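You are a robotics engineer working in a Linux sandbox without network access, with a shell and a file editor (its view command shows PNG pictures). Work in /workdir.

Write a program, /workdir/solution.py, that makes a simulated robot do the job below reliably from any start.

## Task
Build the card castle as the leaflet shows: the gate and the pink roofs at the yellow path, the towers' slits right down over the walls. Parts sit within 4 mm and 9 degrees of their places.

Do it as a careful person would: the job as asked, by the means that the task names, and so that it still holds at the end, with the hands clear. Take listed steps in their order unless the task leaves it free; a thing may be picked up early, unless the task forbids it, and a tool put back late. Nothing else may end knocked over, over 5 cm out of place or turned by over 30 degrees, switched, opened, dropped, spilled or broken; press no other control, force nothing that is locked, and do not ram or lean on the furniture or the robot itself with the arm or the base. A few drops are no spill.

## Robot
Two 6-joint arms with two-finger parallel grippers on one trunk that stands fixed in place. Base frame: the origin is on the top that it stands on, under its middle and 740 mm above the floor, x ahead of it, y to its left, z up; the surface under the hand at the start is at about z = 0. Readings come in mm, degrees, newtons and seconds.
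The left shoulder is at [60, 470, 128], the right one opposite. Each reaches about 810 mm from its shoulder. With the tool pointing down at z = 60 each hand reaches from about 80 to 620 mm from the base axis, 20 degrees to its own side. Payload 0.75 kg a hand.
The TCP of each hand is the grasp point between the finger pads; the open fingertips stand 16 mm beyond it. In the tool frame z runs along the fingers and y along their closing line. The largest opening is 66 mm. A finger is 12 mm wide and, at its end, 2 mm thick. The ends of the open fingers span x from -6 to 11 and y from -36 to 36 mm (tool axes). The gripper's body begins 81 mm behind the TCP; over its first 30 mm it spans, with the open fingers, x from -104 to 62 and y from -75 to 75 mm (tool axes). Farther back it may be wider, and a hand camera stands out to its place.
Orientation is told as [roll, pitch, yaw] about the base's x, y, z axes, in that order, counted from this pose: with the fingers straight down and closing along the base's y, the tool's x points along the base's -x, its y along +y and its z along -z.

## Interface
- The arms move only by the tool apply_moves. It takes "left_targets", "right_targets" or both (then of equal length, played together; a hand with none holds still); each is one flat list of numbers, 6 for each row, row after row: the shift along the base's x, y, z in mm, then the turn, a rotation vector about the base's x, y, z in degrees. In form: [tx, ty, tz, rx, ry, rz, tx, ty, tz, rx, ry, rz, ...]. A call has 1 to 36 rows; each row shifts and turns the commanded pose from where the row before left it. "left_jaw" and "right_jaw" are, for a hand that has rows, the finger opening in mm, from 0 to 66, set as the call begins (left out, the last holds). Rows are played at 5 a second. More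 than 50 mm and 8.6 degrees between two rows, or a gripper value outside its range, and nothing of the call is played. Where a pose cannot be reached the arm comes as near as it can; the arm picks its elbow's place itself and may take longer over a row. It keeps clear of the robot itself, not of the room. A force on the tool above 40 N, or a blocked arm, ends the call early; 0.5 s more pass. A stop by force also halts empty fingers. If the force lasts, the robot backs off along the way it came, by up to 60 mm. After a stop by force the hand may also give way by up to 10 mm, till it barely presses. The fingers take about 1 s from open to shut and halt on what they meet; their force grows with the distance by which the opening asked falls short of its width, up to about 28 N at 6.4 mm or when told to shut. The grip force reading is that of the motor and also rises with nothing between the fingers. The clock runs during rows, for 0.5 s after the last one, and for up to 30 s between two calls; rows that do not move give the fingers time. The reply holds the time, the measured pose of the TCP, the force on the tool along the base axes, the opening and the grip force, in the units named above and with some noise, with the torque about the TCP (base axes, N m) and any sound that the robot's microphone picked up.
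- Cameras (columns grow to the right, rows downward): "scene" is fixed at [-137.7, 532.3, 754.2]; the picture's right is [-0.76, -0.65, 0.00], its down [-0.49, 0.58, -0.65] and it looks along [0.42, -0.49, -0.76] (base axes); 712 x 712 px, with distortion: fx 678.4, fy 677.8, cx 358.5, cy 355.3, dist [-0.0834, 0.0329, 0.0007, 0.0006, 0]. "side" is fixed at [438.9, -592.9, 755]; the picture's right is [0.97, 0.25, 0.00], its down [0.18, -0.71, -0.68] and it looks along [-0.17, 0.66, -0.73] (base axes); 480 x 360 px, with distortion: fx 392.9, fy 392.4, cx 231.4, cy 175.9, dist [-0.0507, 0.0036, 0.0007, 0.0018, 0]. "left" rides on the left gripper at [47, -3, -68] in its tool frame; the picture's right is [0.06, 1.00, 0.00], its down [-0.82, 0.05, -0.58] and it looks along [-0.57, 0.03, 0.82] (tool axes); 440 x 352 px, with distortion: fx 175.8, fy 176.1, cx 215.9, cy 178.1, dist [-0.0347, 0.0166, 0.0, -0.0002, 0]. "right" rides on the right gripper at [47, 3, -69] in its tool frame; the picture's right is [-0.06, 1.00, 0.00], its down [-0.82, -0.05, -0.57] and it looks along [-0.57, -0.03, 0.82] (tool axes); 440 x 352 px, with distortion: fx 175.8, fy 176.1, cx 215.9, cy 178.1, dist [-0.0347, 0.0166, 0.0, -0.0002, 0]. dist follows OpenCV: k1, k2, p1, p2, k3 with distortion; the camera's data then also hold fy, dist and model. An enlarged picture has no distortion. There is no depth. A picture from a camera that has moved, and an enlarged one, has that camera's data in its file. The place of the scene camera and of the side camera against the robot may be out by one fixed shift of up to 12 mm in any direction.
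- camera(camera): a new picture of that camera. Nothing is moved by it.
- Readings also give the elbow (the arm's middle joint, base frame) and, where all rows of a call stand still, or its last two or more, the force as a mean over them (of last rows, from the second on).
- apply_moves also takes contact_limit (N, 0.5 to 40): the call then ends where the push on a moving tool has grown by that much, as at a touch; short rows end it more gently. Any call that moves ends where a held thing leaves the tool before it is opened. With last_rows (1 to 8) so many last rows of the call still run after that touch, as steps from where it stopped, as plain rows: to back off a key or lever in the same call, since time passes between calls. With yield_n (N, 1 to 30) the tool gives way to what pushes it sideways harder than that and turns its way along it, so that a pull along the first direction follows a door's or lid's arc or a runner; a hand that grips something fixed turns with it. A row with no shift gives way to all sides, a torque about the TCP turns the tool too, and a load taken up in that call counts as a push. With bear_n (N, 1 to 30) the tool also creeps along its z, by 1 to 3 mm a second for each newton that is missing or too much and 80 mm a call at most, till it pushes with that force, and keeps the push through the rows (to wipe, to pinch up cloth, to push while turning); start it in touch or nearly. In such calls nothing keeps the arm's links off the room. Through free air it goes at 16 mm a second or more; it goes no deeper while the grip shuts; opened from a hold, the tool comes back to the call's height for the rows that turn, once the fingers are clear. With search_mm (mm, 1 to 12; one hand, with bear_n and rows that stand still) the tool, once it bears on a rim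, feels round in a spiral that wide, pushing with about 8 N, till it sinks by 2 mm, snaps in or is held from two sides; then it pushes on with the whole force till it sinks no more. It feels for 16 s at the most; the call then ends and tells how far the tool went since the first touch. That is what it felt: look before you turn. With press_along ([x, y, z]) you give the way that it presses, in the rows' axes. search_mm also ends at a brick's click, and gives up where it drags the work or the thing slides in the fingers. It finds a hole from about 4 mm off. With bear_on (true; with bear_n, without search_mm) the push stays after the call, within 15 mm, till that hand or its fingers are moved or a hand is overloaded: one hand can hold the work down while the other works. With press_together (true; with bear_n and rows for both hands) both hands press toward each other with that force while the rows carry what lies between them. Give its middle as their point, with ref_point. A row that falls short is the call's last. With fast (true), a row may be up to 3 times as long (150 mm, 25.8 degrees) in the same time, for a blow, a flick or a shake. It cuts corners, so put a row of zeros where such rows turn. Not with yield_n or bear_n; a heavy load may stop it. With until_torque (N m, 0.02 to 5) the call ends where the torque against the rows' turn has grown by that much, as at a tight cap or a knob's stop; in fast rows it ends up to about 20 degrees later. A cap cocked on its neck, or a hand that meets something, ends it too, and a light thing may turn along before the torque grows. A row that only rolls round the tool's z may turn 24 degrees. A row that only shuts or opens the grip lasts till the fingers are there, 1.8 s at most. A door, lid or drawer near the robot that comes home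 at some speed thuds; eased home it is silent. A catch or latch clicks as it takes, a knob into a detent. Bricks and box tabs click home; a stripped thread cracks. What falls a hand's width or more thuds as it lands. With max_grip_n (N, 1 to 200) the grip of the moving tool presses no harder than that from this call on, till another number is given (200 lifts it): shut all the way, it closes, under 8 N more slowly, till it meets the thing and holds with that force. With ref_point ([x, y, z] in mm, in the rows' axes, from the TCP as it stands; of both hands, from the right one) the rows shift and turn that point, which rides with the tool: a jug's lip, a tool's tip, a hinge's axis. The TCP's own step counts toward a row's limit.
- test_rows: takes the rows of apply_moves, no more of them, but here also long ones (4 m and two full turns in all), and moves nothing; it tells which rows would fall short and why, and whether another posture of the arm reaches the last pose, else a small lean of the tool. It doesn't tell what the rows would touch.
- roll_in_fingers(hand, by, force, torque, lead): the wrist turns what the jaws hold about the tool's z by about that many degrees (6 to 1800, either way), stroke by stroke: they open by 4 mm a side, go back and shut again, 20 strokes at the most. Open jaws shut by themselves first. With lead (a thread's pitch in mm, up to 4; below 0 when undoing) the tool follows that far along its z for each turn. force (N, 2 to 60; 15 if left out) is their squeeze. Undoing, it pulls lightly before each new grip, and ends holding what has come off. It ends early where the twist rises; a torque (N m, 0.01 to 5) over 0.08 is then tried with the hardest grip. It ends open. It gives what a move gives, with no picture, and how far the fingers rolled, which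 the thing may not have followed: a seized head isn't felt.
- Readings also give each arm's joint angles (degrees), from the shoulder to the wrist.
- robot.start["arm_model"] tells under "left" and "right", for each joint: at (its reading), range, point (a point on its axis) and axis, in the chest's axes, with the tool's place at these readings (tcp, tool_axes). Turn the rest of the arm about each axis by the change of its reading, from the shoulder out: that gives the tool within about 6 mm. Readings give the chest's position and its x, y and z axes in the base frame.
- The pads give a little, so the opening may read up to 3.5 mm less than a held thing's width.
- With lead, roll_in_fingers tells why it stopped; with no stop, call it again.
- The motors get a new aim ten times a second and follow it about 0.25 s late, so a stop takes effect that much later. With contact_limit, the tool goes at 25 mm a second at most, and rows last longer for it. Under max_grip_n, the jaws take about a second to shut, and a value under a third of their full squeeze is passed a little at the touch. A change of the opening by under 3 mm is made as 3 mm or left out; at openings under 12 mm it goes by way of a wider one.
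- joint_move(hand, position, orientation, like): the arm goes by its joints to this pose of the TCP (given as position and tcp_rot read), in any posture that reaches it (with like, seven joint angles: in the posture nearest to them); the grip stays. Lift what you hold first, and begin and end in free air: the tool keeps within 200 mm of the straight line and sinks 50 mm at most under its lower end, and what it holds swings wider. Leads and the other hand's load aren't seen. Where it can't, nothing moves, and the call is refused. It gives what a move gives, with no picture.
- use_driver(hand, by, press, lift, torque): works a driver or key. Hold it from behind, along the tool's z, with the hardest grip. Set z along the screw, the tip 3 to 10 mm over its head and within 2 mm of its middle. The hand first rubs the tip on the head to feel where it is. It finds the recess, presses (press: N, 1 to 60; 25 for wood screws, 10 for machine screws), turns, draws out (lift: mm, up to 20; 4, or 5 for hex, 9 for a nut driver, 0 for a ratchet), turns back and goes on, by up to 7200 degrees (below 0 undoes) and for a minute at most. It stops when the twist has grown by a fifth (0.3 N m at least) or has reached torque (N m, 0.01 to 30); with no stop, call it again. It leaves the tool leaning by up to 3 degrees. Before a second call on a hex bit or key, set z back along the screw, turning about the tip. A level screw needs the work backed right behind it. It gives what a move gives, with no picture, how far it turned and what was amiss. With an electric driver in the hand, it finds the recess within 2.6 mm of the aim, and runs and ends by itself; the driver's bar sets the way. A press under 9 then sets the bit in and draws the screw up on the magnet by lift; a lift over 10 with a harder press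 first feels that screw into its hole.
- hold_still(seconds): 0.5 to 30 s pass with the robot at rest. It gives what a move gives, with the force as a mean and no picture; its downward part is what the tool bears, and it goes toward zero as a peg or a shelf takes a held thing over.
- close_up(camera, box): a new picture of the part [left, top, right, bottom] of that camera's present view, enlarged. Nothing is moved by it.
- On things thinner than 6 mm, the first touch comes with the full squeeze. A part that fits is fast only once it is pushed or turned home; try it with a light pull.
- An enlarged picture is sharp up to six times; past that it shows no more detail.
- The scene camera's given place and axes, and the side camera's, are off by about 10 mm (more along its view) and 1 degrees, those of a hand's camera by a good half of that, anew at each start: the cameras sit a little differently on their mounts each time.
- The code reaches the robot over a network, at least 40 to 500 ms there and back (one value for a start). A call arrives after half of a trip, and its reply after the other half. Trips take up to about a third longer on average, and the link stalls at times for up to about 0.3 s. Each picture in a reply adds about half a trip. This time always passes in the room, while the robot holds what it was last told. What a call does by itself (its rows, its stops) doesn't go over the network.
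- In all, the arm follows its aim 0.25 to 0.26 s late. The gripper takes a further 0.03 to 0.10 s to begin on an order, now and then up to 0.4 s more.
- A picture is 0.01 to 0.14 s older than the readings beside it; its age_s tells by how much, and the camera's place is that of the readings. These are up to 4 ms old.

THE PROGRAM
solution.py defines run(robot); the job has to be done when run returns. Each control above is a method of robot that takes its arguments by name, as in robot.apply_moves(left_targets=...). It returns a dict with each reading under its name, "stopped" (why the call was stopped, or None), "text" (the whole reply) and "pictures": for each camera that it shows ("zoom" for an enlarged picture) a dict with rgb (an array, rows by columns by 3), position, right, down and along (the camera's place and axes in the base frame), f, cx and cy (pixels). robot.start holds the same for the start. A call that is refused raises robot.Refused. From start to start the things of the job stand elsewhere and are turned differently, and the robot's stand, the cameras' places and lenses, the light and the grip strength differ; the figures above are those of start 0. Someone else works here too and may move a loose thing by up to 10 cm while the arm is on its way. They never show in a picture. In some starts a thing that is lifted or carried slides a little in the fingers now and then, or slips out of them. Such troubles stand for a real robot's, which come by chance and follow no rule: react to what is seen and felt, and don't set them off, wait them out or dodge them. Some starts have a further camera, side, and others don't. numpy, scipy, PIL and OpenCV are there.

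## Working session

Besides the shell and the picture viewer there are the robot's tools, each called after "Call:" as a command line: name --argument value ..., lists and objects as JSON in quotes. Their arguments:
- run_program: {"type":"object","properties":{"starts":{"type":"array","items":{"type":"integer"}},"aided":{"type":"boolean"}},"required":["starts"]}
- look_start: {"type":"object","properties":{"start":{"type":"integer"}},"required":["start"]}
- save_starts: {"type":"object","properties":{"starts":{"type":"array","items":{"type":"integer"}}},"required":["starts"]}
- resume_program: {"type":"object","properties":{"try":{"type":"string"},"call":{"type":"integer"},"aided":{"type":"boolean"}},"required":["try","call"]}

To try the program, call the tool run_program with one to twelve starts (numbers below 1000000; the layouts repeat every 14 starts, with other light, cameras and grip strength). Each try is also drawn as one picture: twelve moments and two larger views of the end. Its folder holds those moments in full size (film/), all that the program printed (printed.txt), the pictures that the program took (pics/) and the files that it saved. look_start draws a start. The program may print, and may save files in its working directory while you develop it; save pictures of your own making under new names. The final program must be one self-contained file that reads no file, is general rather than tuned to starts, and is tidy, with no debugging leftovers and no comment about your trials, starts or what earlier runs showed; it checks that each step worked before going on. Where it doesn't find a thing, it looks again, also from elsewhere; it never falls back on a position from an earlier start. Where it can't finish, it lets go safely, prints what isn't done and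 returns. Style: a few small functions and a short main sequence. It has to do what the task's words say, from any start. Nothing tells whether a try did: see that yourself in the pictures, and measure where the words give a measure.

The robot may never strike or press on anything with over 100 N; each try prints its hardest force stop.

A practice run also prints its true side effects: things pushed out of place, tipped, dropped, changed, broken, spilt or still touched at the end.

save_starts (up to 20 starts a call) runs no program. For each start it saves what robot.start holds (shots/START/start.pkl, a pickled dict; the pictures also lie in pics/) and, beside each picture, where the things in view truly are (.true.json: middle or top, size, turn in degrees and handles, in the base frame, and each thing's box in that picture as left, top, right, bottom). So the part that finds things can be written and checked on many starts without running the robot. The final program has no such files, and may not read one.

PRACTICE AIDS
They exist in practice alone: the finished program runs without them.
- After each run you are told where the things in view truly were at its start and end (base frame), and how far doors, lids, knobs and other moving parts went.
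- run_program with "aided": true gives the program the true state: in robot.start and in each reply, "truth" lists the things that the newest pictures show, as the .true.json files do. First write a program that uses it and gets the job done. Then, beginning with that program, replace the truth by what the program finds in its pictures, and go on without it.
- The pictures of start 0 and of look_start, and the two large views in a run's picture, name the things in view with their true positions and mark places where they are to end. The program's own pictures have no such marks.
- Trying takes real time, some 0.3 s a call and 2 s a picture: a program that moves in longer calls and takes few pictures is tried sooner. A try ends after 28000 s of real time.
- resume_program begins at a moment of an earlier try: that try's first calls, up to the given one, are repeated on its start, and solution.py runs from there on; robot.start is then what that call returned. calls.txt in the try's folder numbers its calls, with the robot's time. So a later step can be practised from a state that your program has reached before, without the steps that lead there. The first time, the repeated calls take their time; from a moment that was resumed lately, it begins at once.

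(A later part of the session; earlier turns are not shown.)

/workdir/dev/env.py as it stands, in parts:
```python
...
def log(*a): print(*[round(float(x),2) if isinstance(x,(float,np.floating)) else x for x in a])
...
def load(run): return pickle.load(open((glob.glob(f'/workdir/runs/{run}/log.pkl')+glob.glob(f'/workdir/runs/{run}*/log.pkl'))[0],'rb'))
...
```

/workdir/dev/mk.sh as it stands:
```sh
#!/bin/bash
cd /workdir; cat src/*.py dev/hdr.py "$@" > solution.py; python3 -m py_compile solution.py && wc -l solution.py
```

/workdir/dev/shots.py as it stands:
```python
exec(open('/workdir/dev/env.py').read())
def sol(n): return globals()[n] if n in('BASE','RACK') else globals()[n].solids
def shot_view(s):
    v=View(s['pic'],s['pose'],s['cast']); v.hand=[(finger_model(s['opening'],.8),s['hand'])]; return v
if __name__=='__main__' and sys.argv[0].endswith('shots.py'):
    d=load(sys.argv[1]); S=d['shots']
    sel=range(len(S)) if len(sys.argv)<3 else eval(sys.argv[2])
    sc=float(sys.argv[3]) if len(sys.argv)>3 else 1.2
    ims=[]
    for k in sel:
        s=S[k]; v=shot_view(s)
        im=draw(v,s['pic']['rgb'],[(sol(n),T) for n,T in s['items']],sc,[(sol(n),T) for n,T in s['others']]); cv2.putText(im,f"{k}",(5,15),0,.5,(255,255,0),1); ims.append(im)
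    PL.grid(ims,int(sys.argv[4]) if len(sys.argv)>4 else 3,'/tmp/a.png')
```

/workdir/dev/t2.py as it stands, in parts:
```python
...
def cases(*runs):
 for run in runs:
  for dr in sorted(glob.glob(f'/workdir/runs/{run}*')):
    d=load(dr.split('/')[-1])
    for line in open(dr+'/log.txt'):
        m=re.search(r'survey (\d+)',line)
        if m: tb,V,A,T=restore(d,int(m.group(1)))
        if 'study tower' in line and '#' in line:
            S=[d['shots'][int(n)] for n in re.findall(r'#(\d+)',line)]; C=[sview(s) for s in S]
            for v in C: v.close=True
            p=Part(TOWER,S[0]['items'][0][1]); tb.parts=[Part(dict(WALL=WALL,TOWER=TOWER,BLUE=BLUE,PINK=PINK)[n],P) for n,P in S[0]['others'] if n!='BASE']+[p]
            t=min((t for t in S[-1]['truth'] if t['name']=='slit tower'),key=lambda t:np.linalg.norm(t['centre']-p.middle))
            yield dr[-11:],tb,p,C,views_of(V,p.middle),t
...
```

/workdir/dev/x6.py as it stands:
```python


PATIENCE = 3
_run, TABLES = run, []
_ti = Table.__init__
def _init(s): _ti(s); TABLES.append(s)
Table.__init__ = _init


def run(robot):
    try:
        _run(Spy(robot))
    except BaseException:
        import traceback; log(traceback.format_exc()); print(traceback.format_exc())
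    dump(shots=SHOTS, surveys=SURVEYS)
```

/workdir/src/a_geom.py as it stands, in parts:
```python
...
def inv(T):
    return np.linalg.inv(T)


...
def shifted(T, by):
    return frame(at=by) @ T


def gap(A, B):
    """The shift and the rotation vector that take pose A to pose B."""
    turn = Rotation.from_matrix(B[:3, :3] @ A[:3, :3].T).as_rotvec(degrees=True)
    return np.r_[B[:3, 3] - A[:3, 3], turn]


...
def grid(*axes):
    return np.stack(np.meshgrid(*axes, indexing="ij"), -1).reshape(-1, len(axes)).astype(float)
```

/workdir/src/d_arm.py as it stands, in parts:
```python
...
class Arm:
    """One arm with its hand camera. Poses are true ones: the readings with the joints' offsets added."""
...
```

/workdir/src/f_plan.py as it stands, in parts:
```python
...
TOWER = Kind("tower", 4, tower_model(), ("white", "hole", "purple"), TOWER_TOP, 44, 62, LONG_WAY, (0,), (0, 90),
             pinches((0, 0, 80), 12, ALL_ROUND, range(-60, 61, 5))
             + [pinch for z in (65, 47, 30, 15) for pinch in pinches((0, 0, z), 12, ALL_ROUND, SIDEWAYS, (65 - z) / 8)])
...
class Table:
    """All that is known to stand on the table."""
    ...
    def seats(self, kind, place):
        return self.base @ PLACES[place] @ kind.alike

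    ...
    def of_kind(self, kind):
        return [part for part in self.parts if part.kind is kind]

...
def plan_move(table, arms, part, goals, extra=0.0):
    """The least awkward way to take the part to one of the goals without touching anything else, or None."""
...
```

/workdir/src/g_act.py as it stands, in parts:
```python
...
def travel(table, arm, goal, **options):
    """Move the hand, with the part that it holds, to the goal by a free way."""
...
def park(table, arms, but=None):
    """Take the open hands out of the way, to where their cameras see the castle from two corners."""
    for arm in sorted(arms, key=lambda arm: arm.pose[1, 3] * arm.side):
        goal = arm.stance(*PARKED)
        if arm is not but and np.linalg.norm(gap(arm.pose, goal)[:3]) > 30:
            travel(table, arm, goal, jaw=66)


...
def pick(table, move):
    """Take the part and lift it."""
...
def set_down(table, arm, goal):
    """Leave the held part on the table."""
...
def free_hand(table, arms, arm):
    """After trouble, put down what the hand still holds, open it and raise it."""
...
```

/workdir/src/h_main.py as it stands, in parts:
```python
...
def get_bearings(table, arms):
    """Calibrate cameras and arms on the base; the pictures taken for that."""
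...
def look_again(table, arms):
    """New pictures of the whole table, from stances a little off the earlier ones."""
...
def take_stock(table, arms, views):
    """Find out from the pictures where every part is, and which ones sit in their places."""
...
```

Call:
run_program --starts '[15,17,18,19,22,23,25,26]' --aided true

```text
start 15: the program ran to its end; ended at 641 s after 354 calls; force stops 0; side effects: none; picture: runs/022_start15/film.png
truly, at the start (base frame, mm): castle base middle [210.0, -4.0, 10.0], turned -92.0 degrees; gate wall middle [55.0, 200.0, 38.0], turned -90.0 degrees; slit tower middle [239.0, 270.0, 54.0], turned -45.0 degrees; pink tower roof middle [44.0, -201.0, 39.0], turned 79.0 degrees; castle wall middle [100.0, 200.0, 38.0], turned -90.0 degrees; slit tower middle [257.0, 141.0, 54.0], turned 93.0 degrees; pink tower roof middle [153.0, -305.0, 39.0], turned -18.0 degrees; castle wall middle [145.0, 200.0, 38.0], turned -90.0 degrees; slit tower middle [309.0, -152.0, 22.0], turned 158.0 degrees; blue tower roof middle [28.0, -286.0, 39.0], turned 79.0 degrees; castle wall middle [10.0, 200.0, 38.0], turned -90.0 degrees; slit tower middle [307.0, -312.0, 44.0], turned -93.0 degrees; blue tower roof middle [133.0, -218.0, 39.0], turned 79.0 degrees; castle leaflet middle [443.0, -105.0, 133.0], turned -94.0 degrees; tower board middle [125.0, -260.0, 3.0], turned -101.0 degrees; wall board middle [125.0, 200.0, 10.0], turned -90.0 degrees
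truly, at the end (base frame, mm): castle base middle [210.0, -5.0, 10.0], turned -92.0 degrees; gate wall middle [141.0, -4.0, 44.0], turned -92.0 degrees; slit tower middle [250.0, 228.0, 28.0], turned 180.0 degrees; pink tower roof middle [44.0, -201.0, 39.0], turned 79.0 degrees; castle wall middle [275.0, -9.0, 47.0], turned 88.0 degrees; slit tower middle [257.0, 141.0, 54.0], turned 93.0 degrees; pink tower roof middle [23.0, -140.0, 17.0], turned 9.0 degrees; castle wall middle [212.0, 56.0, 44.0], turned -2.0 degrees; slit tower middle [309.0, -152.0, 22.0], turned 158.0 degrees; blue tower roof middle [28.0, -286.0, 39.0], turned 79.0 degrees; castle wall middle [185.0, -96.0, 16.0], turned 80.0 degrees; slit tower middle [307.0, -312.0, 44.0], turned -93.0 degrees; blue tower roof middle [178.0, -205.0, 23.0], turned -98.0 degrees; castle leaflet middle [443.0, -105.0, 133.0], turned -94.0 degrees; tower board middle [125.0, -260.0, 3.0], turned -101.0 degrees; wall board middle [125.0, 200.0, 10.0], turned -90.0 degrees

start 17: the program ran to its end; ended at 270 s after 136 calls; force stops 0; side effects: none; picture: runs/022_start17/film.png
truly, at the start (base frame, mm): castle base middle [201.0, -26.0, 10.0], turned -92.0 degrees; gate wall middle [44.0, 218.0, 38.0], turned -93.0 degrees; slit tower middle [201.0, 281.0, 54.0], turned -106.0 degrees; pink tower roof middle [36.0, -179.0, 39.0], turned -73.0 degrees; castle wall middle [89.0, 216.0, 38.0], turned -93.0 degrees; slit tower middle [209.0, 144.0, 54.0], turned 170.0 degrees; pink tower roof middle [142.0, -301.0, 39.0], turned 83.0 degrees; castle wall middle [134.0, 214.0, 38.0], turned -93.0 degrees; slit tower middle [248.0, -195.0, 54.0], turned 52.0 degrees; blue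 tower roof middle [26.0, -288.0, 39.0], turned -60.0 degrees; castle wall middle [-1.0, 220.0, 38.0], turned -93.0 degrees; slit tower middle [273.0, -325.0, 54.0], turned 22.0 degrees; blue tower roof middle [152.0, -215.0, 39.0], turned 83.0 degrees; castle leaflet middle [443.0, -65.0, 133.0], turned -90.0 degrees; wall board middle [114.0, 215.0, 10.0], turned -93.0 degrees; tower board middle [147.0, -258.0, 3.0], turned -97.0 degrees
truly, at the end (base frame, mm): castle base middle [201.0, -26.0, 10.0], turned -92.0 degrees; gate wall middle [135.0, -23.0, 44.0], turned -91.0 degrees; slit tower middle [201.0, 281.0, 54.0], turned -106.0 degrees; pink tower roof middle [36.0, -179.0, 39.0], turned -73.0 degrees; castle wall middle [89.0, 216.0, 38.0], turned -93.0 degrees; slit tower middle [209.0, 144.0, 54.0], turned 170.0 degrees; pink tower roof middle [142.0, -301.0, 39.0], turned 83.0 degrees; castle wall middle [134.0, 214.0, 38.0], turned -93.0 degrees; slit tower middle [248.0, -195.0, 54.0], turned 52.0 degrees; blue tower roof middle [26.0, -288.0, 39.0], turned -60.0 degrees; castle wall middle [-1.0, 221.0, 38.0], turned -93.0 degrees; slit tower middle [273.0, -325.0, 54.0], turned 22.0 degrees; blue tower roof middle [152.0, -215.0, 39.0], turned 83.0 degrees; tower board middle [147.0, -258.0, 3.0], turned -97.0 degrees; wall board middle [114.0, 215.0, 10.0], turned -93.0 degrees; castle leaflet middle [443.0, -65.0, 133.0], turned -90.0 degrees
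Traceback (most recent call last):
  File "solution.py", line 1746, in run
    _run(Spy(robot))
    ~~~~^^^^^^^^^^^^
  File "solution.py", line 1773, in _drops
    make_move(table, arms)
    ~~~~~~~~~^^^^^^^^^^^^^
  File "solution.py", line 1539, in make_move
    build_in(table, move.arm, move.place)
    ~~~~~~~~^^^^^^^^^^^^^^^^^^^^^^^^^^^^^
  File "solution.py", line 1496, in build_in
    travel(table, arm, table.base @ shifted(seat, (kind.entry + 15) * Z + entry_offset(table, place)) @ inv(arm.held))
    ~~~~~~^^^^^^^^^^^^^^^^^^^^^^^^^^^^^^^^^^^^^^^^^^^^^^^^^^^^^^^^^^^^^^^^^^^^^^^^^^^^^^^^^^^^^^^^^^^^^^^^^^^^^^^^^^^^
  File "solution.py", line 1264, in travel
    arm.follow(route, **options)
    ~~~~~~~~~~^^^^^^^^^^^^^^^^^^
  File "solution.py", line 545, in follow
    self.play(aims, **options)
    ~~~~~~~~~^^^^^^^^^^^^^^^^^
  File "solution.py", line 531, in play
    raise Trouble(reply["stopped"] or "out of reach")
<run_path>.Trouble: stopped in row 15 (left hand): the held thing left the tool; the commanded pose is now the measured one

start 18: the program ran to its end; ended at 691 s after 338 calls; force stops 0; side effects: none; picture: runs/022_start18/film.png
truly, at the start (base frame, mm): castle base middle [182.0, 39.0, 10.0], turned -89.0 degrees; gate wall middle [35.0, 258.0, 38.0], turned -94.0 degrees; slit tower middle [160.0, 359.0, 50.0], turned -141.0 degrees; pink tower roof middle [3.0, -152.0, 39.0], turned -32.0 degrees; castle wall middle [80.0, 255.0, 38.0], turned -94.0 degrees; slit tower middle [232.0, 218.0, 54.0], turned 59.0 degrees; pink tower roof middle [117.0, -260.0, 39.0], turned 84.0 degrees; castle wall middle [125.0, 252.0, 38.0], turned -94.0 degrees; slit tower middle [244.0, -189.0, 54.0], turned -57.0 degrees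; blue tower roof middle [2.0, -288.0, 39.0], turned -18.0 degrees; castle wall middle [-10.0, 262.0, 38.0], turned -94.0 degrees; slit tower middle [186.0, -257.0, 54.0], turned -103.0 degrees; blue tower roof middle [125.0, -120.0, 36.0], turned -176.0 degrees; castle leaflet middle [498.0, -4.0, 133.0], turned -81.0 degrees; tower board middle [122.0, -217.0, 3.0], turned -96.0 degrees; wall board middle [105.0, 253.0, 10.0], turned -94.0 degrees
truly, at the end (base frame, mm): castle base middle [182.0, 38.0, 10.0], turned -89.0 degrees; gate wall middle [121.0, 37.0, 44.0], turned -89.0 degrees; slit tower middle [160.0, 359.0, 50.0], turned -141.0 degrees; pink tower roof middle [112.0, -117.0, 21.0], turned -178.0 degrees; castle wall middle [138.0, 146.0, 14.0], turned -10.0 degrees; slit tower middle [232.0, 218.0, 54.0], turned 59.0 degrees; pink tower roof middle [117.0, -260.0, 39.0], turned 84.0 degrees; castle wall middle [181.0, 98.0, 44.0], turned 1.0 degrees; slit tower middle [204.0, -153.0, 28.0], turned 170.0 degrees; blue tower roof middle [2.0, -288.0, 39.0], turned -18.0 degrees; castle wall middle [-34.0, 251.0, 15.0], turned -94.0 degrees; slit tower middle [186.0, -257.0, 54.0], turned -103.0 degrees; blue tower roof middle [222.0, -86.0, 37.0], turned 59.0 degrees; wall board middle [105.0, 253.0, 10.0], turned -94.0 degrees; tower board middle [122.0, -217.0, 3.0], turned -96.0 degrees; castle leaflet middle [498.0, -4.0, 133.0], turned -81.0 degrees

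start 19: the program ran to its end; ended at 657 s after 364 calls; force stops 0; side effects: none; picture: runs/022_start19/film.png
truly, at the start (base frame, mm): castle base middle [166.0, 21.0, 10.0], turned -87.0 degrees; gate wall middle [54.0, 255.0, 38.0], turned -85.0 degrees; slit tower middle [189.0, 336.0, 54.0], turned 81.0 degrees; pink tower roof middle [13.0, -168.0, 39.0], turned 106.0 degrees; castle wall middle [99.0, 259.0, 38.0], turned -85.0 degrees; slit tower middle [195.0, 246.0, 54.0], turned 18.0 degrees; pink tower roof middle [136.0, -308.0, 36.0], turned 5.0 degrees; castle wall middle [144.0, 263.0, 38.0], turned -85.0 degrees; slit tower middle [320.0, -85.0, 22.0], turned 100.0 degrees; blue tower roof middle [-8.0, -290.0, 39.0], turned 96.0 degrees; castle wall middle [10.0, 251.0, 38.0], turned -85.0 degrees; slit tower middle [217.0, -368.0, 22.0], turned 3.0 degrees; blue tower roof middle [125.0, -167.0, 39.0], turned 90.0 degrees; coin chute middle [330.0, -645.0, 46.0], turned 180.0 degrees; tower board middle [125.0, -210.0, 3.0], turned -90.0 degrees; green coin tube middle [208.0, -752.0, 35.0], turned 90.0 degrees
truly, at the end (base frame, mm): castle base middle [166.0, 22.0, 10.0], turned -87.0 degrees; gate wall middle [97.0, 19.0, 44.0], turned -87.0 degrees; slit tower middle [189.0, 336.0, 54.0], turned 81.0 degrees; pink tower roof middle [81.0, -77.0, 45.0], turned 88.0 degrees; castle wall middle [162.0, 86.0, 44.0], turned 3.0 degrees; slit tower middle [231.0, 210.0, 28.0], turned 151.0 degrees; pink tower roof middle [136.0, -308.0, 36.0], turned 5.0 degrees; castle wall middle [227.0, 23.0, 52.0], turned 93.0 degrees; slit tower middle [320.0, -85.0, 22.0], turned 100.0 degrees; blue tower roof middle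 [-8.0, -290.0, 39.0], turned 96.0 degrees; castle wall middle [85.0, 134.0, 44.0], turned -86.0 degrees; slit tower middle [217.0, -368.0, 22.0], turned 3.0 degrees; blue tower roof middle [158.0, -110.0, 36.0], turned 69.0 degrees; wall board middle [124.0, 261.0, 10.0], turned -85.0 degrees; castle leaflet middle [470.0, -91.0, 133.0], turned -85.0 degrees; tower board middle [125.0, -210.0, 3.0], turned -90.0 degrees

start 22: the program ran to its end; ended at 653 s after 367 calls; force stops 0; side effects: none; picture: runs/022_start22/film.png
truly, at the start (base frame, mm): castle base middle [169.0, -32.0, 10.0], turned -93.0 degrees; gate wall middle [77.0, 184.0, 38.0], turned -87.0 degrees; slit tower middle [236.0, 327.0, 48.0], turned -120.0 degrees; pink tower roof middle [6.0, -196.0, 39.0], turned 75.0 degrees; castle wall middle [122.0, 187.0, 38.0], turned -87.0 degrees; slit tower middle [216.0, 168.0, 54.0], turned -19.0 degrees; pink tower roof middle [166.0, -272.0, 39.0], turned 96.0 degrees; castle wall middle [167.0, 189.0, 38.0], turned -87.0 degrees; slit tower middle [235.0, -191.0, 54.0], turned 2.0 degrees; blue tower roof middle [-17.0, -288.0, 36.0], turned -43.0 degrees; castle wall middle [32.0, 182.0, 38.0], turned -87.0 degrees; slit tower middle [248.0, -318.0, 54.0], turned 156.0 degrees; blue tower roof middle [143.0, -200.0, 39.0], turned -97.0 degrees; tower board middle [137.0, -263.0, 3.0], turned -93.0 degrees; coin chute middle [330.0, -695.0, 46.0], turned -180.0 degrees; castle leaflet middle [485.0, -133.0, 133.0], turned -109.0 degrees
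truly, at the end (base frame, mm): castle base middle [169.0, -32.0, 10.0], turned -93.0 degrees; gate wall middle [102.0, -28.0, 44.0], turned -93.0 degrees; slit tower middle [236.0, 327.0, 48.0], turned -120.0 degrees; pink tower roof middle [6.0, -196.0, 39.0], turned 75.0 degrees; castle wall middle [173.0, 37.0, 44.0], turned -3.0 degrees; slit tower middle [216.0, 168.0, 54.0], turned -19.0 degrees; pink tower roof middle [116.0, -231.0, 23.0], turned -180.0 degrees; castle wall middle [190.0, 125.0, 38.0], turned -87.0 degrees; slit tower middle [162.0, -7.0, 34.0], turned 60.0 degrees; blue tower roof middle [-17.0, -288.0, 36.0], turned -43.0 degrees; castle wall middle [171.0, -65.0, 18.0], turned -5.0 degrees; slit tower middle [248.0, -318.0, 54.0], turned 156.0 degrees; blue tower roof middle [199.0, -182.0, 25.0], turned -3.0 degrees; wall board middle [147.0, 188.0, 10.0], turned -87.0 degrees; castle leaflet middle [485.0, -133.0, 133.0], turned -109.0 degrees; tower board middle [137.0, -263.0, 3.0], turned -93.0 degrees

start 23: the program ran to its end; ended at 644 s after 327 calls; force stops 0; side effects: none; picture: runs/022_start23/film.png
truly, at the start (base frame, mm): castle base middle [181.0, 2.0, 10.0], turned -93.0 degrees; gate wall middle [87.0, 210.0, 38.0], turned -87.0 degrees; slit tower middle [198.0, 372.0, 48.0], turned -21.0 degrees; pink tower roof middle [21.0, -141.0, 39.0], turned 20.0 degrees; castle wall middle [132.0, 213.0, 38.0], turned -87.0 degrees; slit tower middle [265.0, 186.0, 54.0], turned 48.0 degrees; pink tower roof middle [136.0, -275.0, 39.0], turned 81.0 degrees; castle wall middle [177.0, 215.0, 38.0], turned -87.0 degrees; slit tower middle [275.0, -210.0, 54.0], turned 21.0 degrees; blue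 tower roof middle [-17.0, -263.0, 36.0], turned 0.0 degrees; castle wall middle [42.0, 208.0, 38.0], turned -87.0 degrees; slit tower middle [213.0, -270.0, 54.0], turned -101.0 degrees; blue tower roof middle [150.0, -190.0, 39.0], turned 81.0 degrees; coin chute middle [330.0, -645.0, 46.0], turned -180.0 degrees; wall board middle [157.0, 214.0, 10.0], turned -87.0 degrees; green coin tube middle [208.0, -752.0, 35.0], turned 90.0 degrees
truly, at the end (base frame, mm): castle base middle [181.0, 2.0, 10.0], turned -93.0 degrees; gate wall middle [105.0, 119.0, 15.0], turned -59.0 degrees; slit tower middle [198.0, 372.0, 48.0], turned -21.0 degrees; pink tower roof middle [47.0, -111.0, 33.0], turned 24.0 degrees; castle wall middle [143.0, 165.0, 21.0], turned -79.0 degrees; slit tower middle [265.0, 186.0, 54.0], turned 48.0 degrees; pink tower roof middle [136.0, -275.0, 39.0], turned 81.0 degrees; castle wall middle [189.0, 74.0, 22.0], turned -15.0 degrees; slit tower middle [360.0, -112.0, 22.0], turned 174.0 degrees; blue tower roof middle [-17.0, -263.0, 36.0], turned 0.0 degrees; castle wall middle [246.0, -1.0, 44.0], turned -93.0 degrees; slit tower middle [213.0, -270.0, 54.0], turned -101.0 degrees; blue tower roof middle [177.0, -179.0, 39.0], turned 53.0 degrees; wall board middle [157.0, 214.0, 10.0], turned -87.0 degrees; tower board middle [143.0, -232.0, 3.0], turned -99.0 degrees; castle leaflet middle [503.0, -87.0, 133.0], turned -76.0 degrees

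start 25: the program ran to its end; ended at 690 s after 336 calls; force stops 2, the hardest at 55 N; side effects: ca tower3 broken; picture: runs/022_start25/film.png
truly, at the start (base frame, mm): castle base middle [173.0, -42.0, 10.0], turned 85.0 degrees; gate wall middle [38.0, 201.0, 38.0], turned -90.0 degrees; slit tower middle [190.0, 285.0, 54.0], turned 29.0 degrees; pink tower roof middle [7.0, -256.0, 39.0], turned -172.0 degrees; castle wall middle [83.0, 201.0, 38.0], turned -90.0 degrees; slit tower middle [204.0, 159.0, 54.0], turned 110.0 degrees; pink tower roof middle [104.0, -298.0, 39.0], turned 89.0 degrees; castle wall middle [128.0, 202.0, 38.0], turned -90.0 degrees; slit tower middle [212.0, -204.0, 54.0], turned -147.0 degrees; blue tower roof middle [2.0, -330.0, 39.0], turned 5.0 degrees; castle wall middle [-7.0, 201.0, 38.0], turned -90.0 degrees; slit tower middle [168.0, -290.0, 54.0], turned -5.0 degrees; blue tower roof middle [105.0, -212.0, 39.0], turned 89.0 degrees; coin chute middle [330.0, -695.0, 46.0], turned 180.0 degrees; tower board middle [104.0, -255.0, 3.0], turned -91.0 degrees; castle leaflet middle [422.0, -80.0, 133.0], turned -86.0 degrees
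truly, at the end (base frame, mm): castle base middle [173.0, -42.0, 10.0], turned 85.0 degrees; gate wall middle [237.0, -47.0, 44.0], turned -95.0 degrees; slit tower middle [190.0, 285.0, 54.0], turned 29.0 degrees; pink tower roof middle [9.0, -257.0, 39.0], turned -171.0 degrees; castle wall middle [77.0, -36.0, 15.0], turned -98.0 degrees; slit tower middle [204.0, 159.0, 54.0], turned 110.0 degrees; pink tower roof middle [105.0, -299.0, 39.0], turned 89.0 degrees; castle wall middle [177.0, 20.0, 44.0], turned -5.0 degrees; slit tower middle [214.0, -205.0, 54.0], turned -147.0 degrees; blue tower roof middle [4.0, -331.0, 39.0], turned 6.0 degrees; castle wall middle [-7.0, 203.0, 38.0], turned -90.0 degrees; slit tower middle [75.0, -195.0, 24.0], turned 110.0 degrees; blue tower roof middle [113.0, -223.0, 39.0], turned 87.0 degrees; castle leaflet middle [422.0, -80.0, 133.0], turned -86.0 degrees; tower board middle [106.0, -256.0, 3.0], turned -91.0 degrees; wall board middle [108.0, 202.0, 10.0], turned -90.0 degrees

start 26: the program ran to its end; ended at 570 s after 275 calls; force stops 0; side effects: none; picture: runs/022_start26/film.png
truly, at the start (base frame, mm): castle base middle [160.0, 20.0, 10.0], turned -90.0 degrees; gate wall middle [51.0, 239.0, 38.0], turned -85.0 degrees; slit tower middle [228.0, 409.0, 22.0], turned -163.0 degrees; pink tower roof middle [44.0, -112.0, 36.0], turned 4.0 degrees; castle wall middle [95.0, 243.0, 38.0], turned -85.0 degrees; slit tower middle [227.0, 173.0, 54.0], turned 120.0 degrees; pink tower roof middle [125.0, -253.0, 39.0], turned 90.0 degrees; castle wall middle [140.0, 247.0, 38.0], turned -85.0 degrees; slit tower middle [198.0, -82.0, 34.0], turned 173.0 degrees; blue tower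 roof middle [4.0, -257.0, 39.0], turned -32.0 degrees; castle wall middle [6.0, 235.0, 38.0], turned -85.0 degrees; slit tower middle [251.0, -370.0, 22.0], turned 22.0 degrees; blue tower roof middle [125.0, -167.0, 39.0], turned 90.0 degrees; coin chute middle [330.0, -645.0, 46.0], turned 180.0 degrees; tower board middle [125.0, -210.0, 3.0], turned -90.0 degrees; castle leaflet middle [432.0, 4.0, 133.0], turned -105.0 degrees
truly, at the end (base frame, mm): castle base middle [160.0, 22.0, 10.0], turned -90.0 degrees; gate wall middle [29.0, 237.0, 41.0], turned -85.0 degrees; slit tower middle [228.0, 409.0, 22.0], turned -163.0 degrees; pink tower roof middle [44.0, -112.0, 36.0], turned 4.0 degrees; castle wall middle [126.0, 249.0, 22.0], turned -85.0 degrees; slit tower middle [284.0, 60.0, 30.0], turned -107.0 degrees; pink tower roof middle [125.0, -253.0, 39.0], turned 90.0 degrees; castle wall middle [177.0, 249.0, 18.0], turned -86.0 degrees; slit tower middle [197.0, -81.0, 34.0], turned 176.0 degrees; blue tower roof middle [4.0, -257.0, 39.0], turned -32.0 degrees; castle wall middle [4.0, 235.0, 38.0], turned -85.0 degrees; slit tower middle [251.0, -370.0, 22.0], turned 22.0 degrees; blue tower roof middle [108.0, -103.0, 16.0], turned 108.0 degrees; wall board middle [120.0, 245.0, 10.0], turned -85.0 degrees; castle leaflet middle [432.0, 4.0, 133.0], turned -105.0 degrees; tower board middle [125.0, -210.0, 3.0], turned -90.0 degrees
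```

```bash
cd /workdir; grep -hE "DROP|!!|close" runs/022_*/log.txt | cut -c1-130 | head -70; cat > /tmp/v.py <<'EOF'
exec(open('/workdir/dev/env.py').read())
import re
ims=[]
for dr in sorted(glob.glob('/workdir/runs/022*')):
    d=load(dr.split('/')[-1])
    for line in open(dr+'/log.txt'):
        if ' close ' in line:
            n=[int(n) for n in re.findall(r'#(\d+)',line)]
            if n:
                im=cv2.resize(d['shots'][n[0]]['pic']['rgb'],(308,246),interpolation=cv2.INTER_AREA); cv2.putText(im,f"{dr[-2:]} #{n[0]}",(5,15),0,.5,(255,255,0),1); ims.append(im)
PL.grid(ims,5,'/tmp/a.png')
EOF
python3 /tmp/v.py
```

```text
  314 DROP wall [269.3   -9.94 104.88] 0.86
  327 DROP wall [151.04  -3.82 167.86] 0.48
  342 DROP tower [256.41 164.65 181.76] 0.52
  352 DROP blue roof [ 197.17 -135.38  130.87] 0.5
  364 DROP pink roof [ 159.47 -194.8   112.86] 0.46
  399 close [275.0, -9.0, 47.0] #81 #82 #83
  404 close [141.0, -4.0, 44.0] #84 #85 #86
  277 DROP wall [183.63 103.22  89.09] 0.89
  291 DROP wall [152.23 156.68  96.11] 0.54
  303 DROP wall [  2.06 252.69  85.91] 0.03
  317 DROP tower [174.9  -71.22 157.71] 0.55
  333 DROP blue roof [232.93 -34.68 131.14] 0.79
  347 DROP pink roof [ 40.73 -64.7  233.85] 0.38
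  385 close [181.0, 98.0, 44.0] #60 #61 #62
  390 close [138.0, 146.0, 14.0] #63 #64 #65
  393 close [-34.0, 251.0, 15.0] #66 #67 #68
  318 DROP wall [228.27  24.33  84.21] 0.94
  329 DROP wall [ 86.47 130.89 142.32] 0.37
  345 DROP tower [216.47 156.27 163.51] 0.55
  356 DROP blue roof [ 143.87 -118.76   87.81] 0.18
  367 DROP pink roof [ 83.   -75.34 136.85] 0.73
  403 close [227.0, 23.0, 52.0] #79 #80 #81
  407 close [85.0, 134.0, 44.0] #82 #83 #84
  320 DROP wall [166.88 -99.45 112.32] 0.89
  331 DROP wall [185.46 126.29 170.43] 0.37
  347 DROP tower [228.21 -39.18 153.25] 0.61
  358 DROP blue roof [ 197.65 -121.74  136.41] 0.71
  371 DROP pink roof [ 124.89 -154.07  129.2 ] 0.62
  408 close [171.0, -65.0, 18.0] #83 #84 #85
  413 close [190.0, 125.0, 38.0] #86 #87 #88
  262 DROP wall [241.27  -0.86 100.53] 0.87
  274 DROP gate [131.44 117.97 126.77] 0.42
  286 DROP wall [154.4  168.43 119.61] 0.18
  297 DROP wall [187.95  97.34  99.95] 0.6
  312 DROP tower [ 269.15 -173.04  100.74] 0.11
  324 DROP blue roof [ 159.14 -173.44   90.23] 0.13
  334 DROP pink roof [  41.56 -113.25  108.03] 0.32
  369 close [246.0, -1.0, 44.0] #40 #41 #42
  375 close [105.0, 119.0, 15.0] #43 #44 #45
  378 close [143.0, 165.0, 21.0] #46 #47 #48
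  382 close [189.0, 74.0, 22.0] #49 #50 #51
  331 DROP wall [109.71 -40.32 101.  ] 0.87
  341 !! TROUBLE stopped in row 7 (left hand): the held thing left the tool; the commanded pose is now the measured one
  355 DROP tower [ 145.64 -177.41  190.47] 0.44
  360 !! TROUBLE stopped in row 6 (right hand): the force on the tool passed its limit at 55 N (the readings are from after the st
  374 !! TROUBLE stopped in row 4 (right hand): the force on the tool passed its limit at 40 N (the readings are from after the st
  416 close [77.0, -36.0, 15.0] #79 #80 #81
  262 !! TROUBLE stopped in row 4 (left hand): the held thing left the tool; the commanded pose is now the measured one
  276 !! TROUBLE the gate has slipped
  291 DROP wall [139.54 245.77 164.78] 0.12
  304 DROP tower [233.67   6.75 135.19] 0.73
  317 DROP blue roof [180.29 -89.91 117.41] 0.57
  326 !! TROUBLE the fingers met something
  362 close [126.0, 249.0, 22.0] #36 #37 #38
```

View /tmp/a.png

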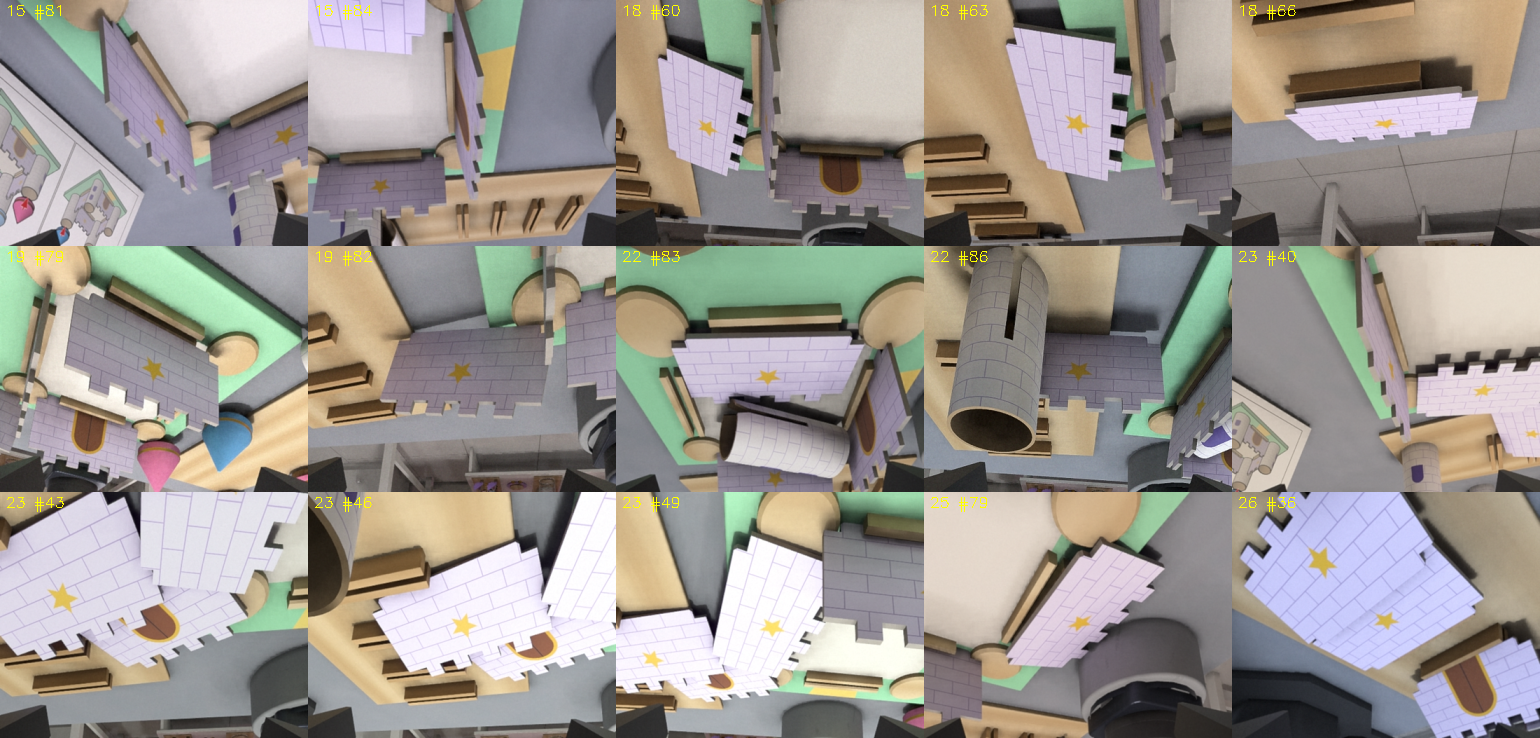

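```bash
cd /workdir; for s in 17 25 26; do echo == $s; grep -B7 -E "!! TROUBLE (stopped.*left the tool|the gate)|^ *[0-9]+ Traceback" runs/022_start$s/log.txt | cut -c1-140; done; python3 - <<'EOF'
exec(open('/workdir/dev/env.py').read())
for run in ('022_start17','022_start25','022_start26','021_start7'):
    d=load(run)
    for k,(n,kw,r) in enumerate(d['rec']):
        if r.get('stopped') and 'left the tool' in r['stopped']:
            h='left' if 'left_targets' in kw else 'right'
            print(run,k,r['time'],r['stopped'][:30],d['rec'][k-1][2].get(h+'_position'),r[h+'_position'],r[h+'_gripper_width'],r[h+'_grip_force'],len(kw[h+'_targets'])//6)
EOF
```

```text
== 17
  217 stock [('blue roof', ([ 160., -214.,   40.]), 4, None), ('blue roof', ([  33., -287.,   40.]), 1, None), ('pink roof', ([  43., -179.,
  217 costs [(([ 51., 219.]), [(0.2)])]
  217 == move gate [ 51. 219.  40.] 0 [144. -24.  12.] left 0.17 -25.0 120
  222 refit gate [ 0.86 -0.87 -1.49  0.31 -1.07 -0.16] 0.85 [234, 232, 232] #12
  226 refit gate [ 0.11 -0.24 -0.03  0.03 -0.01 -0.02] 0.89 [208, 51, 208] #13
  229 gripped 32.4 7.5 [-0.54 -0.73  0.81  0.07  0.24  0.31]
  231 refit gate [ 1.14  0.92 -0.5  -0.18 -1.11  0.11] 0.83 [166] #14
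  233 Traceback (most recent call last):
== 25
  323 gripped 32.6 5.9 [ 0.29 -0.43  1.97 -0.27 -0.07 -0.01]
  326 refit wall [ 2.14 -0.16  0.81 -0.65 -1.3   1.34] 0.36 [64] #61
  328 refit wall [ 2.61 -0.8  -5.74 -0.49 -1.83  0.09] 0.93 [4, 9, 27] #62
  331 DROP wall [109.71 -40.32 101.  ] 0.87
  335 refit wall [ 1.95  0.56 -1.75 -0.66 -3.26  0.58] 0.82 [169, 43, 156] #63
  337 refit wall [ 0.13  0.05 -0.4   0.01 -0.13  0.02] 0.8 [218, 217, 218] #64
  340 gripped 32.8 3.9 [ 0.18  0.4   0.87 -0.03 -0.12 -0.27]
  341 !! TROUBLE stopped in row 7 (left hand): the held thing left the tool; the commanded pose is now the measured one
== 26
  219 slits 69.51 69.23 0 1 0
  219 study tower [ 246. -369.   24.] [ 0.26  1.31  2.04  0.86  0.91 -0.21] 0.73 #12 #13 #14
  220 doors [(0.06041288375854492), (0.7271988391876221), (0.031464576721191406), (0.04539322853088379)]
  251 stock [('blue roof', ([ 121., -166.,   40.]), 2, None), ('blue roof', ([   0., -256.,   41.]), 1, None), ('pink roof', ([  41., -111.,
  256 refit wall [ 0.01 -0.53 -5.41  0.15 -1.89  0.55] 0.96 [221, 221, 152] #15
  258 refit wall [ 0.27  0.   -0.08  0.01 -0.13  0.01] 0.83 [213, 213, 44] #16
  260 gripped 32.7 6.5 [-0.64 -0.9  -0.33 -0.18 -0.21 -0.18]
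  262 !! TROUBLE stopped in row 4 (left hand): the held thing left the tool; the commanded pose is now the measured one
  265 refit gate [ 0.46 -0.28 -2.79 -0.02 -1.79  0.05] 0.85 [228, 30, 228] #17
  267 refit gate [ 0.09 -0.04  0.05  0.   -0.01  0.  ] 0.89 [206, 35, 205] #18
  270 gripped 32.7 6.0 [ 0.62  0.24  1.06  0.01 -0.01  0.07]
  272 refit gate [ 0.23  0.58  0.36 -0.06 -1.26 -0.36] 0.04 [7] #19
  276 refit gate [ 17.16   1.36  -2.79   1.81 -18.09  -0.75] 0.19 [5, 4, 10] #20
  276 !! TROUBLE the gate has slipped
022_start17 135 270.5 stopped in row 15 (left hand): None [145.3, -19.0, 107.6] 18.6 0.1 15
022_start25 233 476.5 stopped in row 7 (left hand):  [1.7, 199.7, 85.6] [2.0, 201.7, 101.6] 0.0 10.9 7
022_start26 133 308.6 stopped in row 4 (left hand):  [100.2, 247.6, 95.7] [101.0, 248.5, 125.6] 18.3 0.0 4
022_start26 151 340.2 stopped in row 1 (left hand):  None [57.4, 241.5, 126.6] 0.6 0.0 2
021_start7 174 300.1 stopped in row 11 (right hand) None [127.9, 46.7, 105.4] 0.0 0.0 11
```

```bash
cd /workdir; for f in runs/0{1,2}*/log.txt; do grep -H -B4 -E "left the tool|has slipped|isn't in the fingers" $f | grep -E "== move|gripped|left the tool|slipped|fingers" | cut -c1-150; done | grep -v 022_; echo; for f in runs/0{18,19,20,21,22}*/log.txt; do echo $f $(grep -A2 gripped $f | grep refit | sed -E 's/.*refit ([a-z]+)[a-z ]* \[ *([-0-9.]+) +([-0-9.]+) +([-0-9.]+) .*/\1\4/' | sed -E 's/^(.)[a-z]*/\1/' | tr '\n' ' '); done; python3 dev/shots.py 022_start26 "[16,18,19]" 1.1; cp /tmp/a.png /tmp/b.png;  python3 dev/shots.py 022_start25 "[60,61,62]" 1.1; cat dev/cat.py
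```

```text
runs/013_start3/log.txt:<run_path>.Stopped: stopped in row 20 (left hand): the held thing left the tool; the commanded pose is now the measured one
runs/014_start6/log.txt:    raise Trouble("the part has slipped")
runs/014_start6/log.txt:<run_path>.Trouble: the part has slipped
runs/014_start9/log.txt:    raise Trouble("the part has slipped")
runs/014_start9/log.txt:<run_path>.Trouble: the part has slipped
runs/019_start13/log.txt-  200 gripped 32.5 8.2 [ 0.97  0.03  1.56 -0.19  0.1   0.26]
runs/019_start13/log.txt:  205 !! TROUBLE stopped in row 18 (left hand): the held thing left the tool; the commanded pose is now the measured one 246
runs/021_start7/log.txt-  169 gripped 32.4 7.7 [ 0.65 -0.06  1.03 -0.04 -0.48  0.32]
runs/021_start7/log.txt:  172 !! TROUBLE stopped in row 11 (right hand): the held thing left the tool; the commanded pose is now the measured one 175

runs/018_start13/log.txt g0.19 g-0.04 w-0.17 w-0.03 w-0.16 w-0.09 w0.21 w0.04
runs/018_start6/log.txt g-0.36 g-0.02 w-0.16 w-0.08 w-0.38 w0.12
runs/019_start13/log.txt g-0.21 g-0.06 w-0.08 w0.01 w-0.02 w-0.14 w-2.83
runs/019_start6/log.txt g-0.07 g0. w-0.19 w-0.06 w-0.07 w0.02 w-0.35 w-0.08 t0.31 t0.05 t-0.44 t0. t-0.13 t-0.13 t0.17 t-0.12 b-0.2 b-0.11 b-0.38 b-0.02 p0.17 p0.06 p-0.09 p-0.02
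runs/020_start0/log.txt
runs/020_start13/log.txt
runs/020_start2/log.txt
runs/020_start7/log.txt
runs/021_start0/log.txt g-0.24 g0.05 w-0.29 w-0.07 w-0.33 w0.02 w-0.29 w-0.18 t-0.43 t-0.07 t0.42 t-0.03 t-0.13 t-0.12 t-0.22 t-0.15 t1.29 t-1.09 t-1.14 t0.4 t0.71 t-6.35 b0.16 b-0.08 b-0.04 b-0.02 p0.95 p-0.03 p0.26 p0.02
runs/021_start13/log.txt g-0.08 g-0.05 w-0.12 w-0.05 w-0.25 w-0.09 w-0.04 w-2.45 t-0.82 t-0.01 t-0.59 t-0.05 t-0. t-0.07 t-1.46 t-0.08 t-0.14 t-0.14 b-0.81 b-0.09
runs/021_start2/log.txt t-0.8 t-0.17 g0.6 g0.01 w0.37 w-0.04 w-0.05 w0.01 w0.67 w-0.05 t-0.11 t-0.06 t-0.22 t0.01 t0.47 t-0.15 t-0.92 t-0.1 t-0.59 t-0.19 b-0.76 b-0. b-0.29 b-0.03 p-0.31 p-0.05 p-0.03 p-0.07
runs/021_start7/log.txt g0.3 g-0.1 w0.56 w0.4 w-0.05
runs/022_start15/log.txt g0.19 g0.06 w0.55 w-0.04 w0.13 w0.36 t0.18 b-0.65 p-0.71
runs/022_start17/log.txt g-0.5
runs/022_start18/log.txt g-0.27 g0.03 w-0.1 w0.01 w-0.03 t0.41 b0.33 p0.52
runs/022_start19/log.txt g0.02 g0.05 w0.04 w-0.07 w-0.21 w-0.15 t-0.34 b-0.98 p-0.67
runs/022_start22/log.txt g0.44 g-0.04 w0.33 w0.02 w0.27 w-0.18 t-0.04 b-0.3 p-0.54
runs/022_start23/log.txt w0.61 g0.6 w0.8 w0.28 t-0.94 b-0.73 p-0.54
runs/022_start25/log.txt g-0.45 g0.02 w-0.88 w0.03 w0.81 w-5.74 t-0.92 t-0.51
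runs/022_start26/log.txt g-2.79 g0.36 g-2.79 w-0.59 t-0.35 b-0.19
import sys
from PIL import Image
I=[Image.open(f) for f in sys.argv[1:]]; m=Image.new('RGB',(max(i.width for i in I),sum(i.height for i in I))); y=0
for i in I: m.paste(i,(0,y)); y+=i.height
m.save('/tmp/a.png')
```

```bash
cd /workdir; cp /tmp/a.png /tmp/c.png; python3 dev/cat.py /tmp/b.png /tmp/c.png; sed -n '/^def pick/,/^def watch/p' src/g_act.py | head -3; python3 - <<'EOF'
exec(open('/workdir/dev/env.py').read())
for run,ks in (('022_start26',range(128,136)),('022_start26',range(145,153)),('022_start25',range(229,235))):
    d=load(run); print(run)
    for k in ks:
        n,kw,r=d['rec'][k]
        print(k,n,r.get('time'),r.get('left_position'),r.get('left_gripper_width'),r.get('left_grip_force'),r.get('left_force'),len(kw.get('left_targets',[]))//6,kw.get('left_jaw'),r.get('stopped'), r.get('sound'))
EOF
```

```text
def pick(table, move):
    """Take the part and lift it."""
    arm, part, grasp = move.arm, move.part, move.grasp
022_start26
128 apply_moves 299.4 [100.5, 246.3, 86.3] 39.0 0.1 [-0.1, -1.3, 2.3] 2 None None None
129 apply_moves 300.6 [101.7, 245.0, 84.0] 39.0 0.1 [0.5, -0.3, 1.8] 2 None None None
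130 apply_moves 301.8 [101.3, 246.3, 80.4] 39.0 0.0 [0.5, -0.6, 2.8] 2 None None None
131 apply_moves 304.7 [101.4, 246.5, 80.1] 32.7 6.5 [-1.3, 1.0, 2.0] 8 0.0 None None
132 apply_moves 306.9 [100.2, 247.6, 95.7] 32.7 4.9 [0.0, -0.2, -3.1] 7 None None None
133 apply_moves 308.6 [101.0, 248.5, 125.6] 18.3 0.0 [-0.4, 0.1, -3.0] 4 None stopped in row 4 (left hand): the held thing left the tool; the commanded pose is now the measured one None
134 apply_moves 310.2 [100.9, 248.6, 125.7] 26.7 0.0 [1.1, 1.1, -0.9] 3 26.3 None None
135 apply_moves 313.6 [102.6, 246.9, 199.8] 26.7 0.1 [0.0, -0.9, -3.0] 13 None None None
022_start26
145 apply_moves 326.7 [55.0, 241.8, 81.4] 38.7 0.0 [-0.1, 1.0, 1.3] 1 None None None
146 apply_moves 327.9 [55.9, 241.3, 79.1] 38.7 0.0 [-0.1, -0.6, 2.5] 2 None None None
147 apply_moves 330.8 [55.4, 241.3, 78.8] 32.7 6.0 [0.0, -1.7, 4.6] 8 0.0 None None
148 apply_moves 333.0 [56.0, 242.4, 94.4] 32.7 5.5 [-0.7, -0.7, -3.7] 7 None None None
149 apply_moves 334.6 [56.8, 242.1, 124.5] 30.0 0.1 [-0.2, -0.3, -3.7] 4 None None None
150 close_up None None None None None 0 None None None
151 apply_moves 340.2 [57.4, 241.5, 126.6] 0.6 0.0 [-0.3, -0.6, 0.2] 2 None stopped in row 1 (left hand): the held thing left the tool; the commanded pose is now the measured one None
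152 apply_moves 341.6 [57.4, 241.2, 126.5] 0.6 0.0 [0.5, -0.3, -1.1] 0 None None None
022_start25
229 apply_moves 467.3 [2.0, 199.9, 90.7] 38.6 0.0 [1.2, -0.4, 2.9] 2 None None None
230 apply_moves 468.6 [1.7, 200.9, 88.7] 38.6 0.0 [-0.9, 2.1, 1.5] 2 None None None
231 apply_moves 469.9 [1.2, 199.6, 86.0] 38.6 0.0 [0.6, -0.5, 2.0] 2 None None None
232 apply_moves 473.0 [1.7, 199.7, 85.6] 32.8 3.9 [2.0, -0.9, 3.4] 8 0.0 None None
233 apply_moves 476.5 [2.0, 201.7, 101.6] 0.0 10.9 [-0.2, -0.6, -0.1] 7 None stopped in row 7 (left hand): the held thing left the tool; the commanded pose is now the measured one None
234 apply_moves 478.2 [1.9, 201.7, 101.6] 8.0 0.0 [1.1, -0.8, -0.3] 3 8.0 None None
```

View /tmp/a.png

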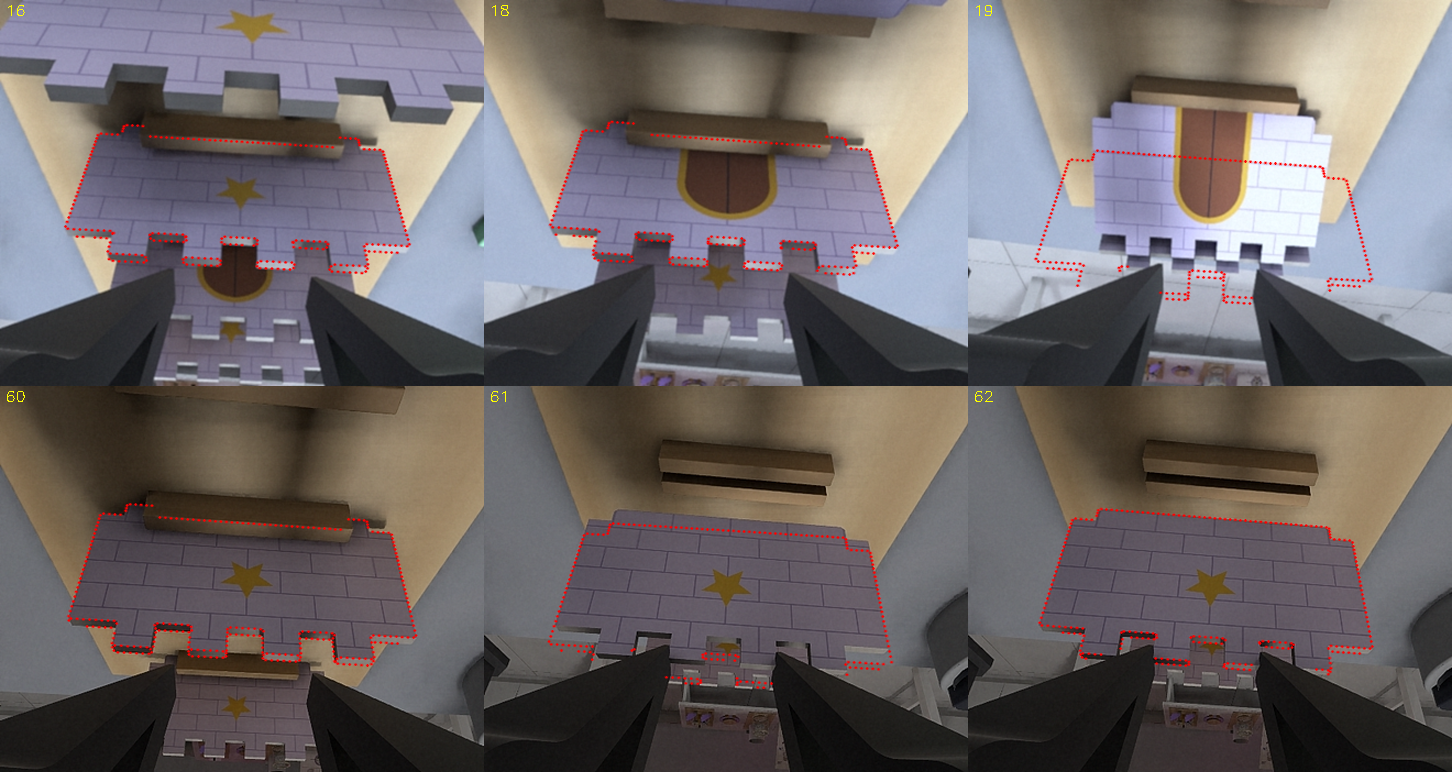

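```bash
cd /workdir; cat > dev/x8.py <<'EOF'


def _carry(robot):
    table, arms = Table(), [Arm(robot, name) for name in ("left", "right")]
    take_stock(table, arms, get_bearings(table, arms))
    for n in range(8):
        try:
            todo = [p for p in table.of_kind(TOWER) if p.tilt < 5 and not p.suspect]
            part = todo[n % len(todo)]
            move = plan_move(table, arms, part, table.seats(TOWER, 4 + n % 4))
            if move is None:
                continue
            part.suspect = True
            park(table, arms, but=move.arm)
            log("== move", n)
            pick(table, move)
            arm = move.arm
            first = HELD[-1]
            log("SLIDE lift", gap(arm.pose @ first, arm.pose @ arm.held))
            travel(table, arm, shifted(move.goal, 30 * Z) @ inv(arm.held))
            check_hold(table, arm)
            log("SLIDE carry", gap(arm.pose @ first, arm.pose @ arm.held))
            set_down(table, arm, HOME[-1])
            part.suspect = False
        except (Trouble, robot.Refused) as trouble:
            log("!! TROUBLE", trouble)
            for arm in arms:
                with contextlib.suppress(Trouble, robot.Refused):
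                    free_hand(table, arms, arm)
            take_stock(table, arms, look_again(table, arms))


HELD, HOME = [], []
_check = check_hold
def check_hold(table, arm):
    if not HELD or getattr(check_hold, "last", None) is not arm.held:
        HELD.append(arm.held); HOME.append(arm.part.pose)
    _check(table, arm)
    check_hold.last = arm.held


_run = _carry
EOF
dev/mk.sh dev/x6.py dev/x8.py
```

```text
1791 solution.py
```

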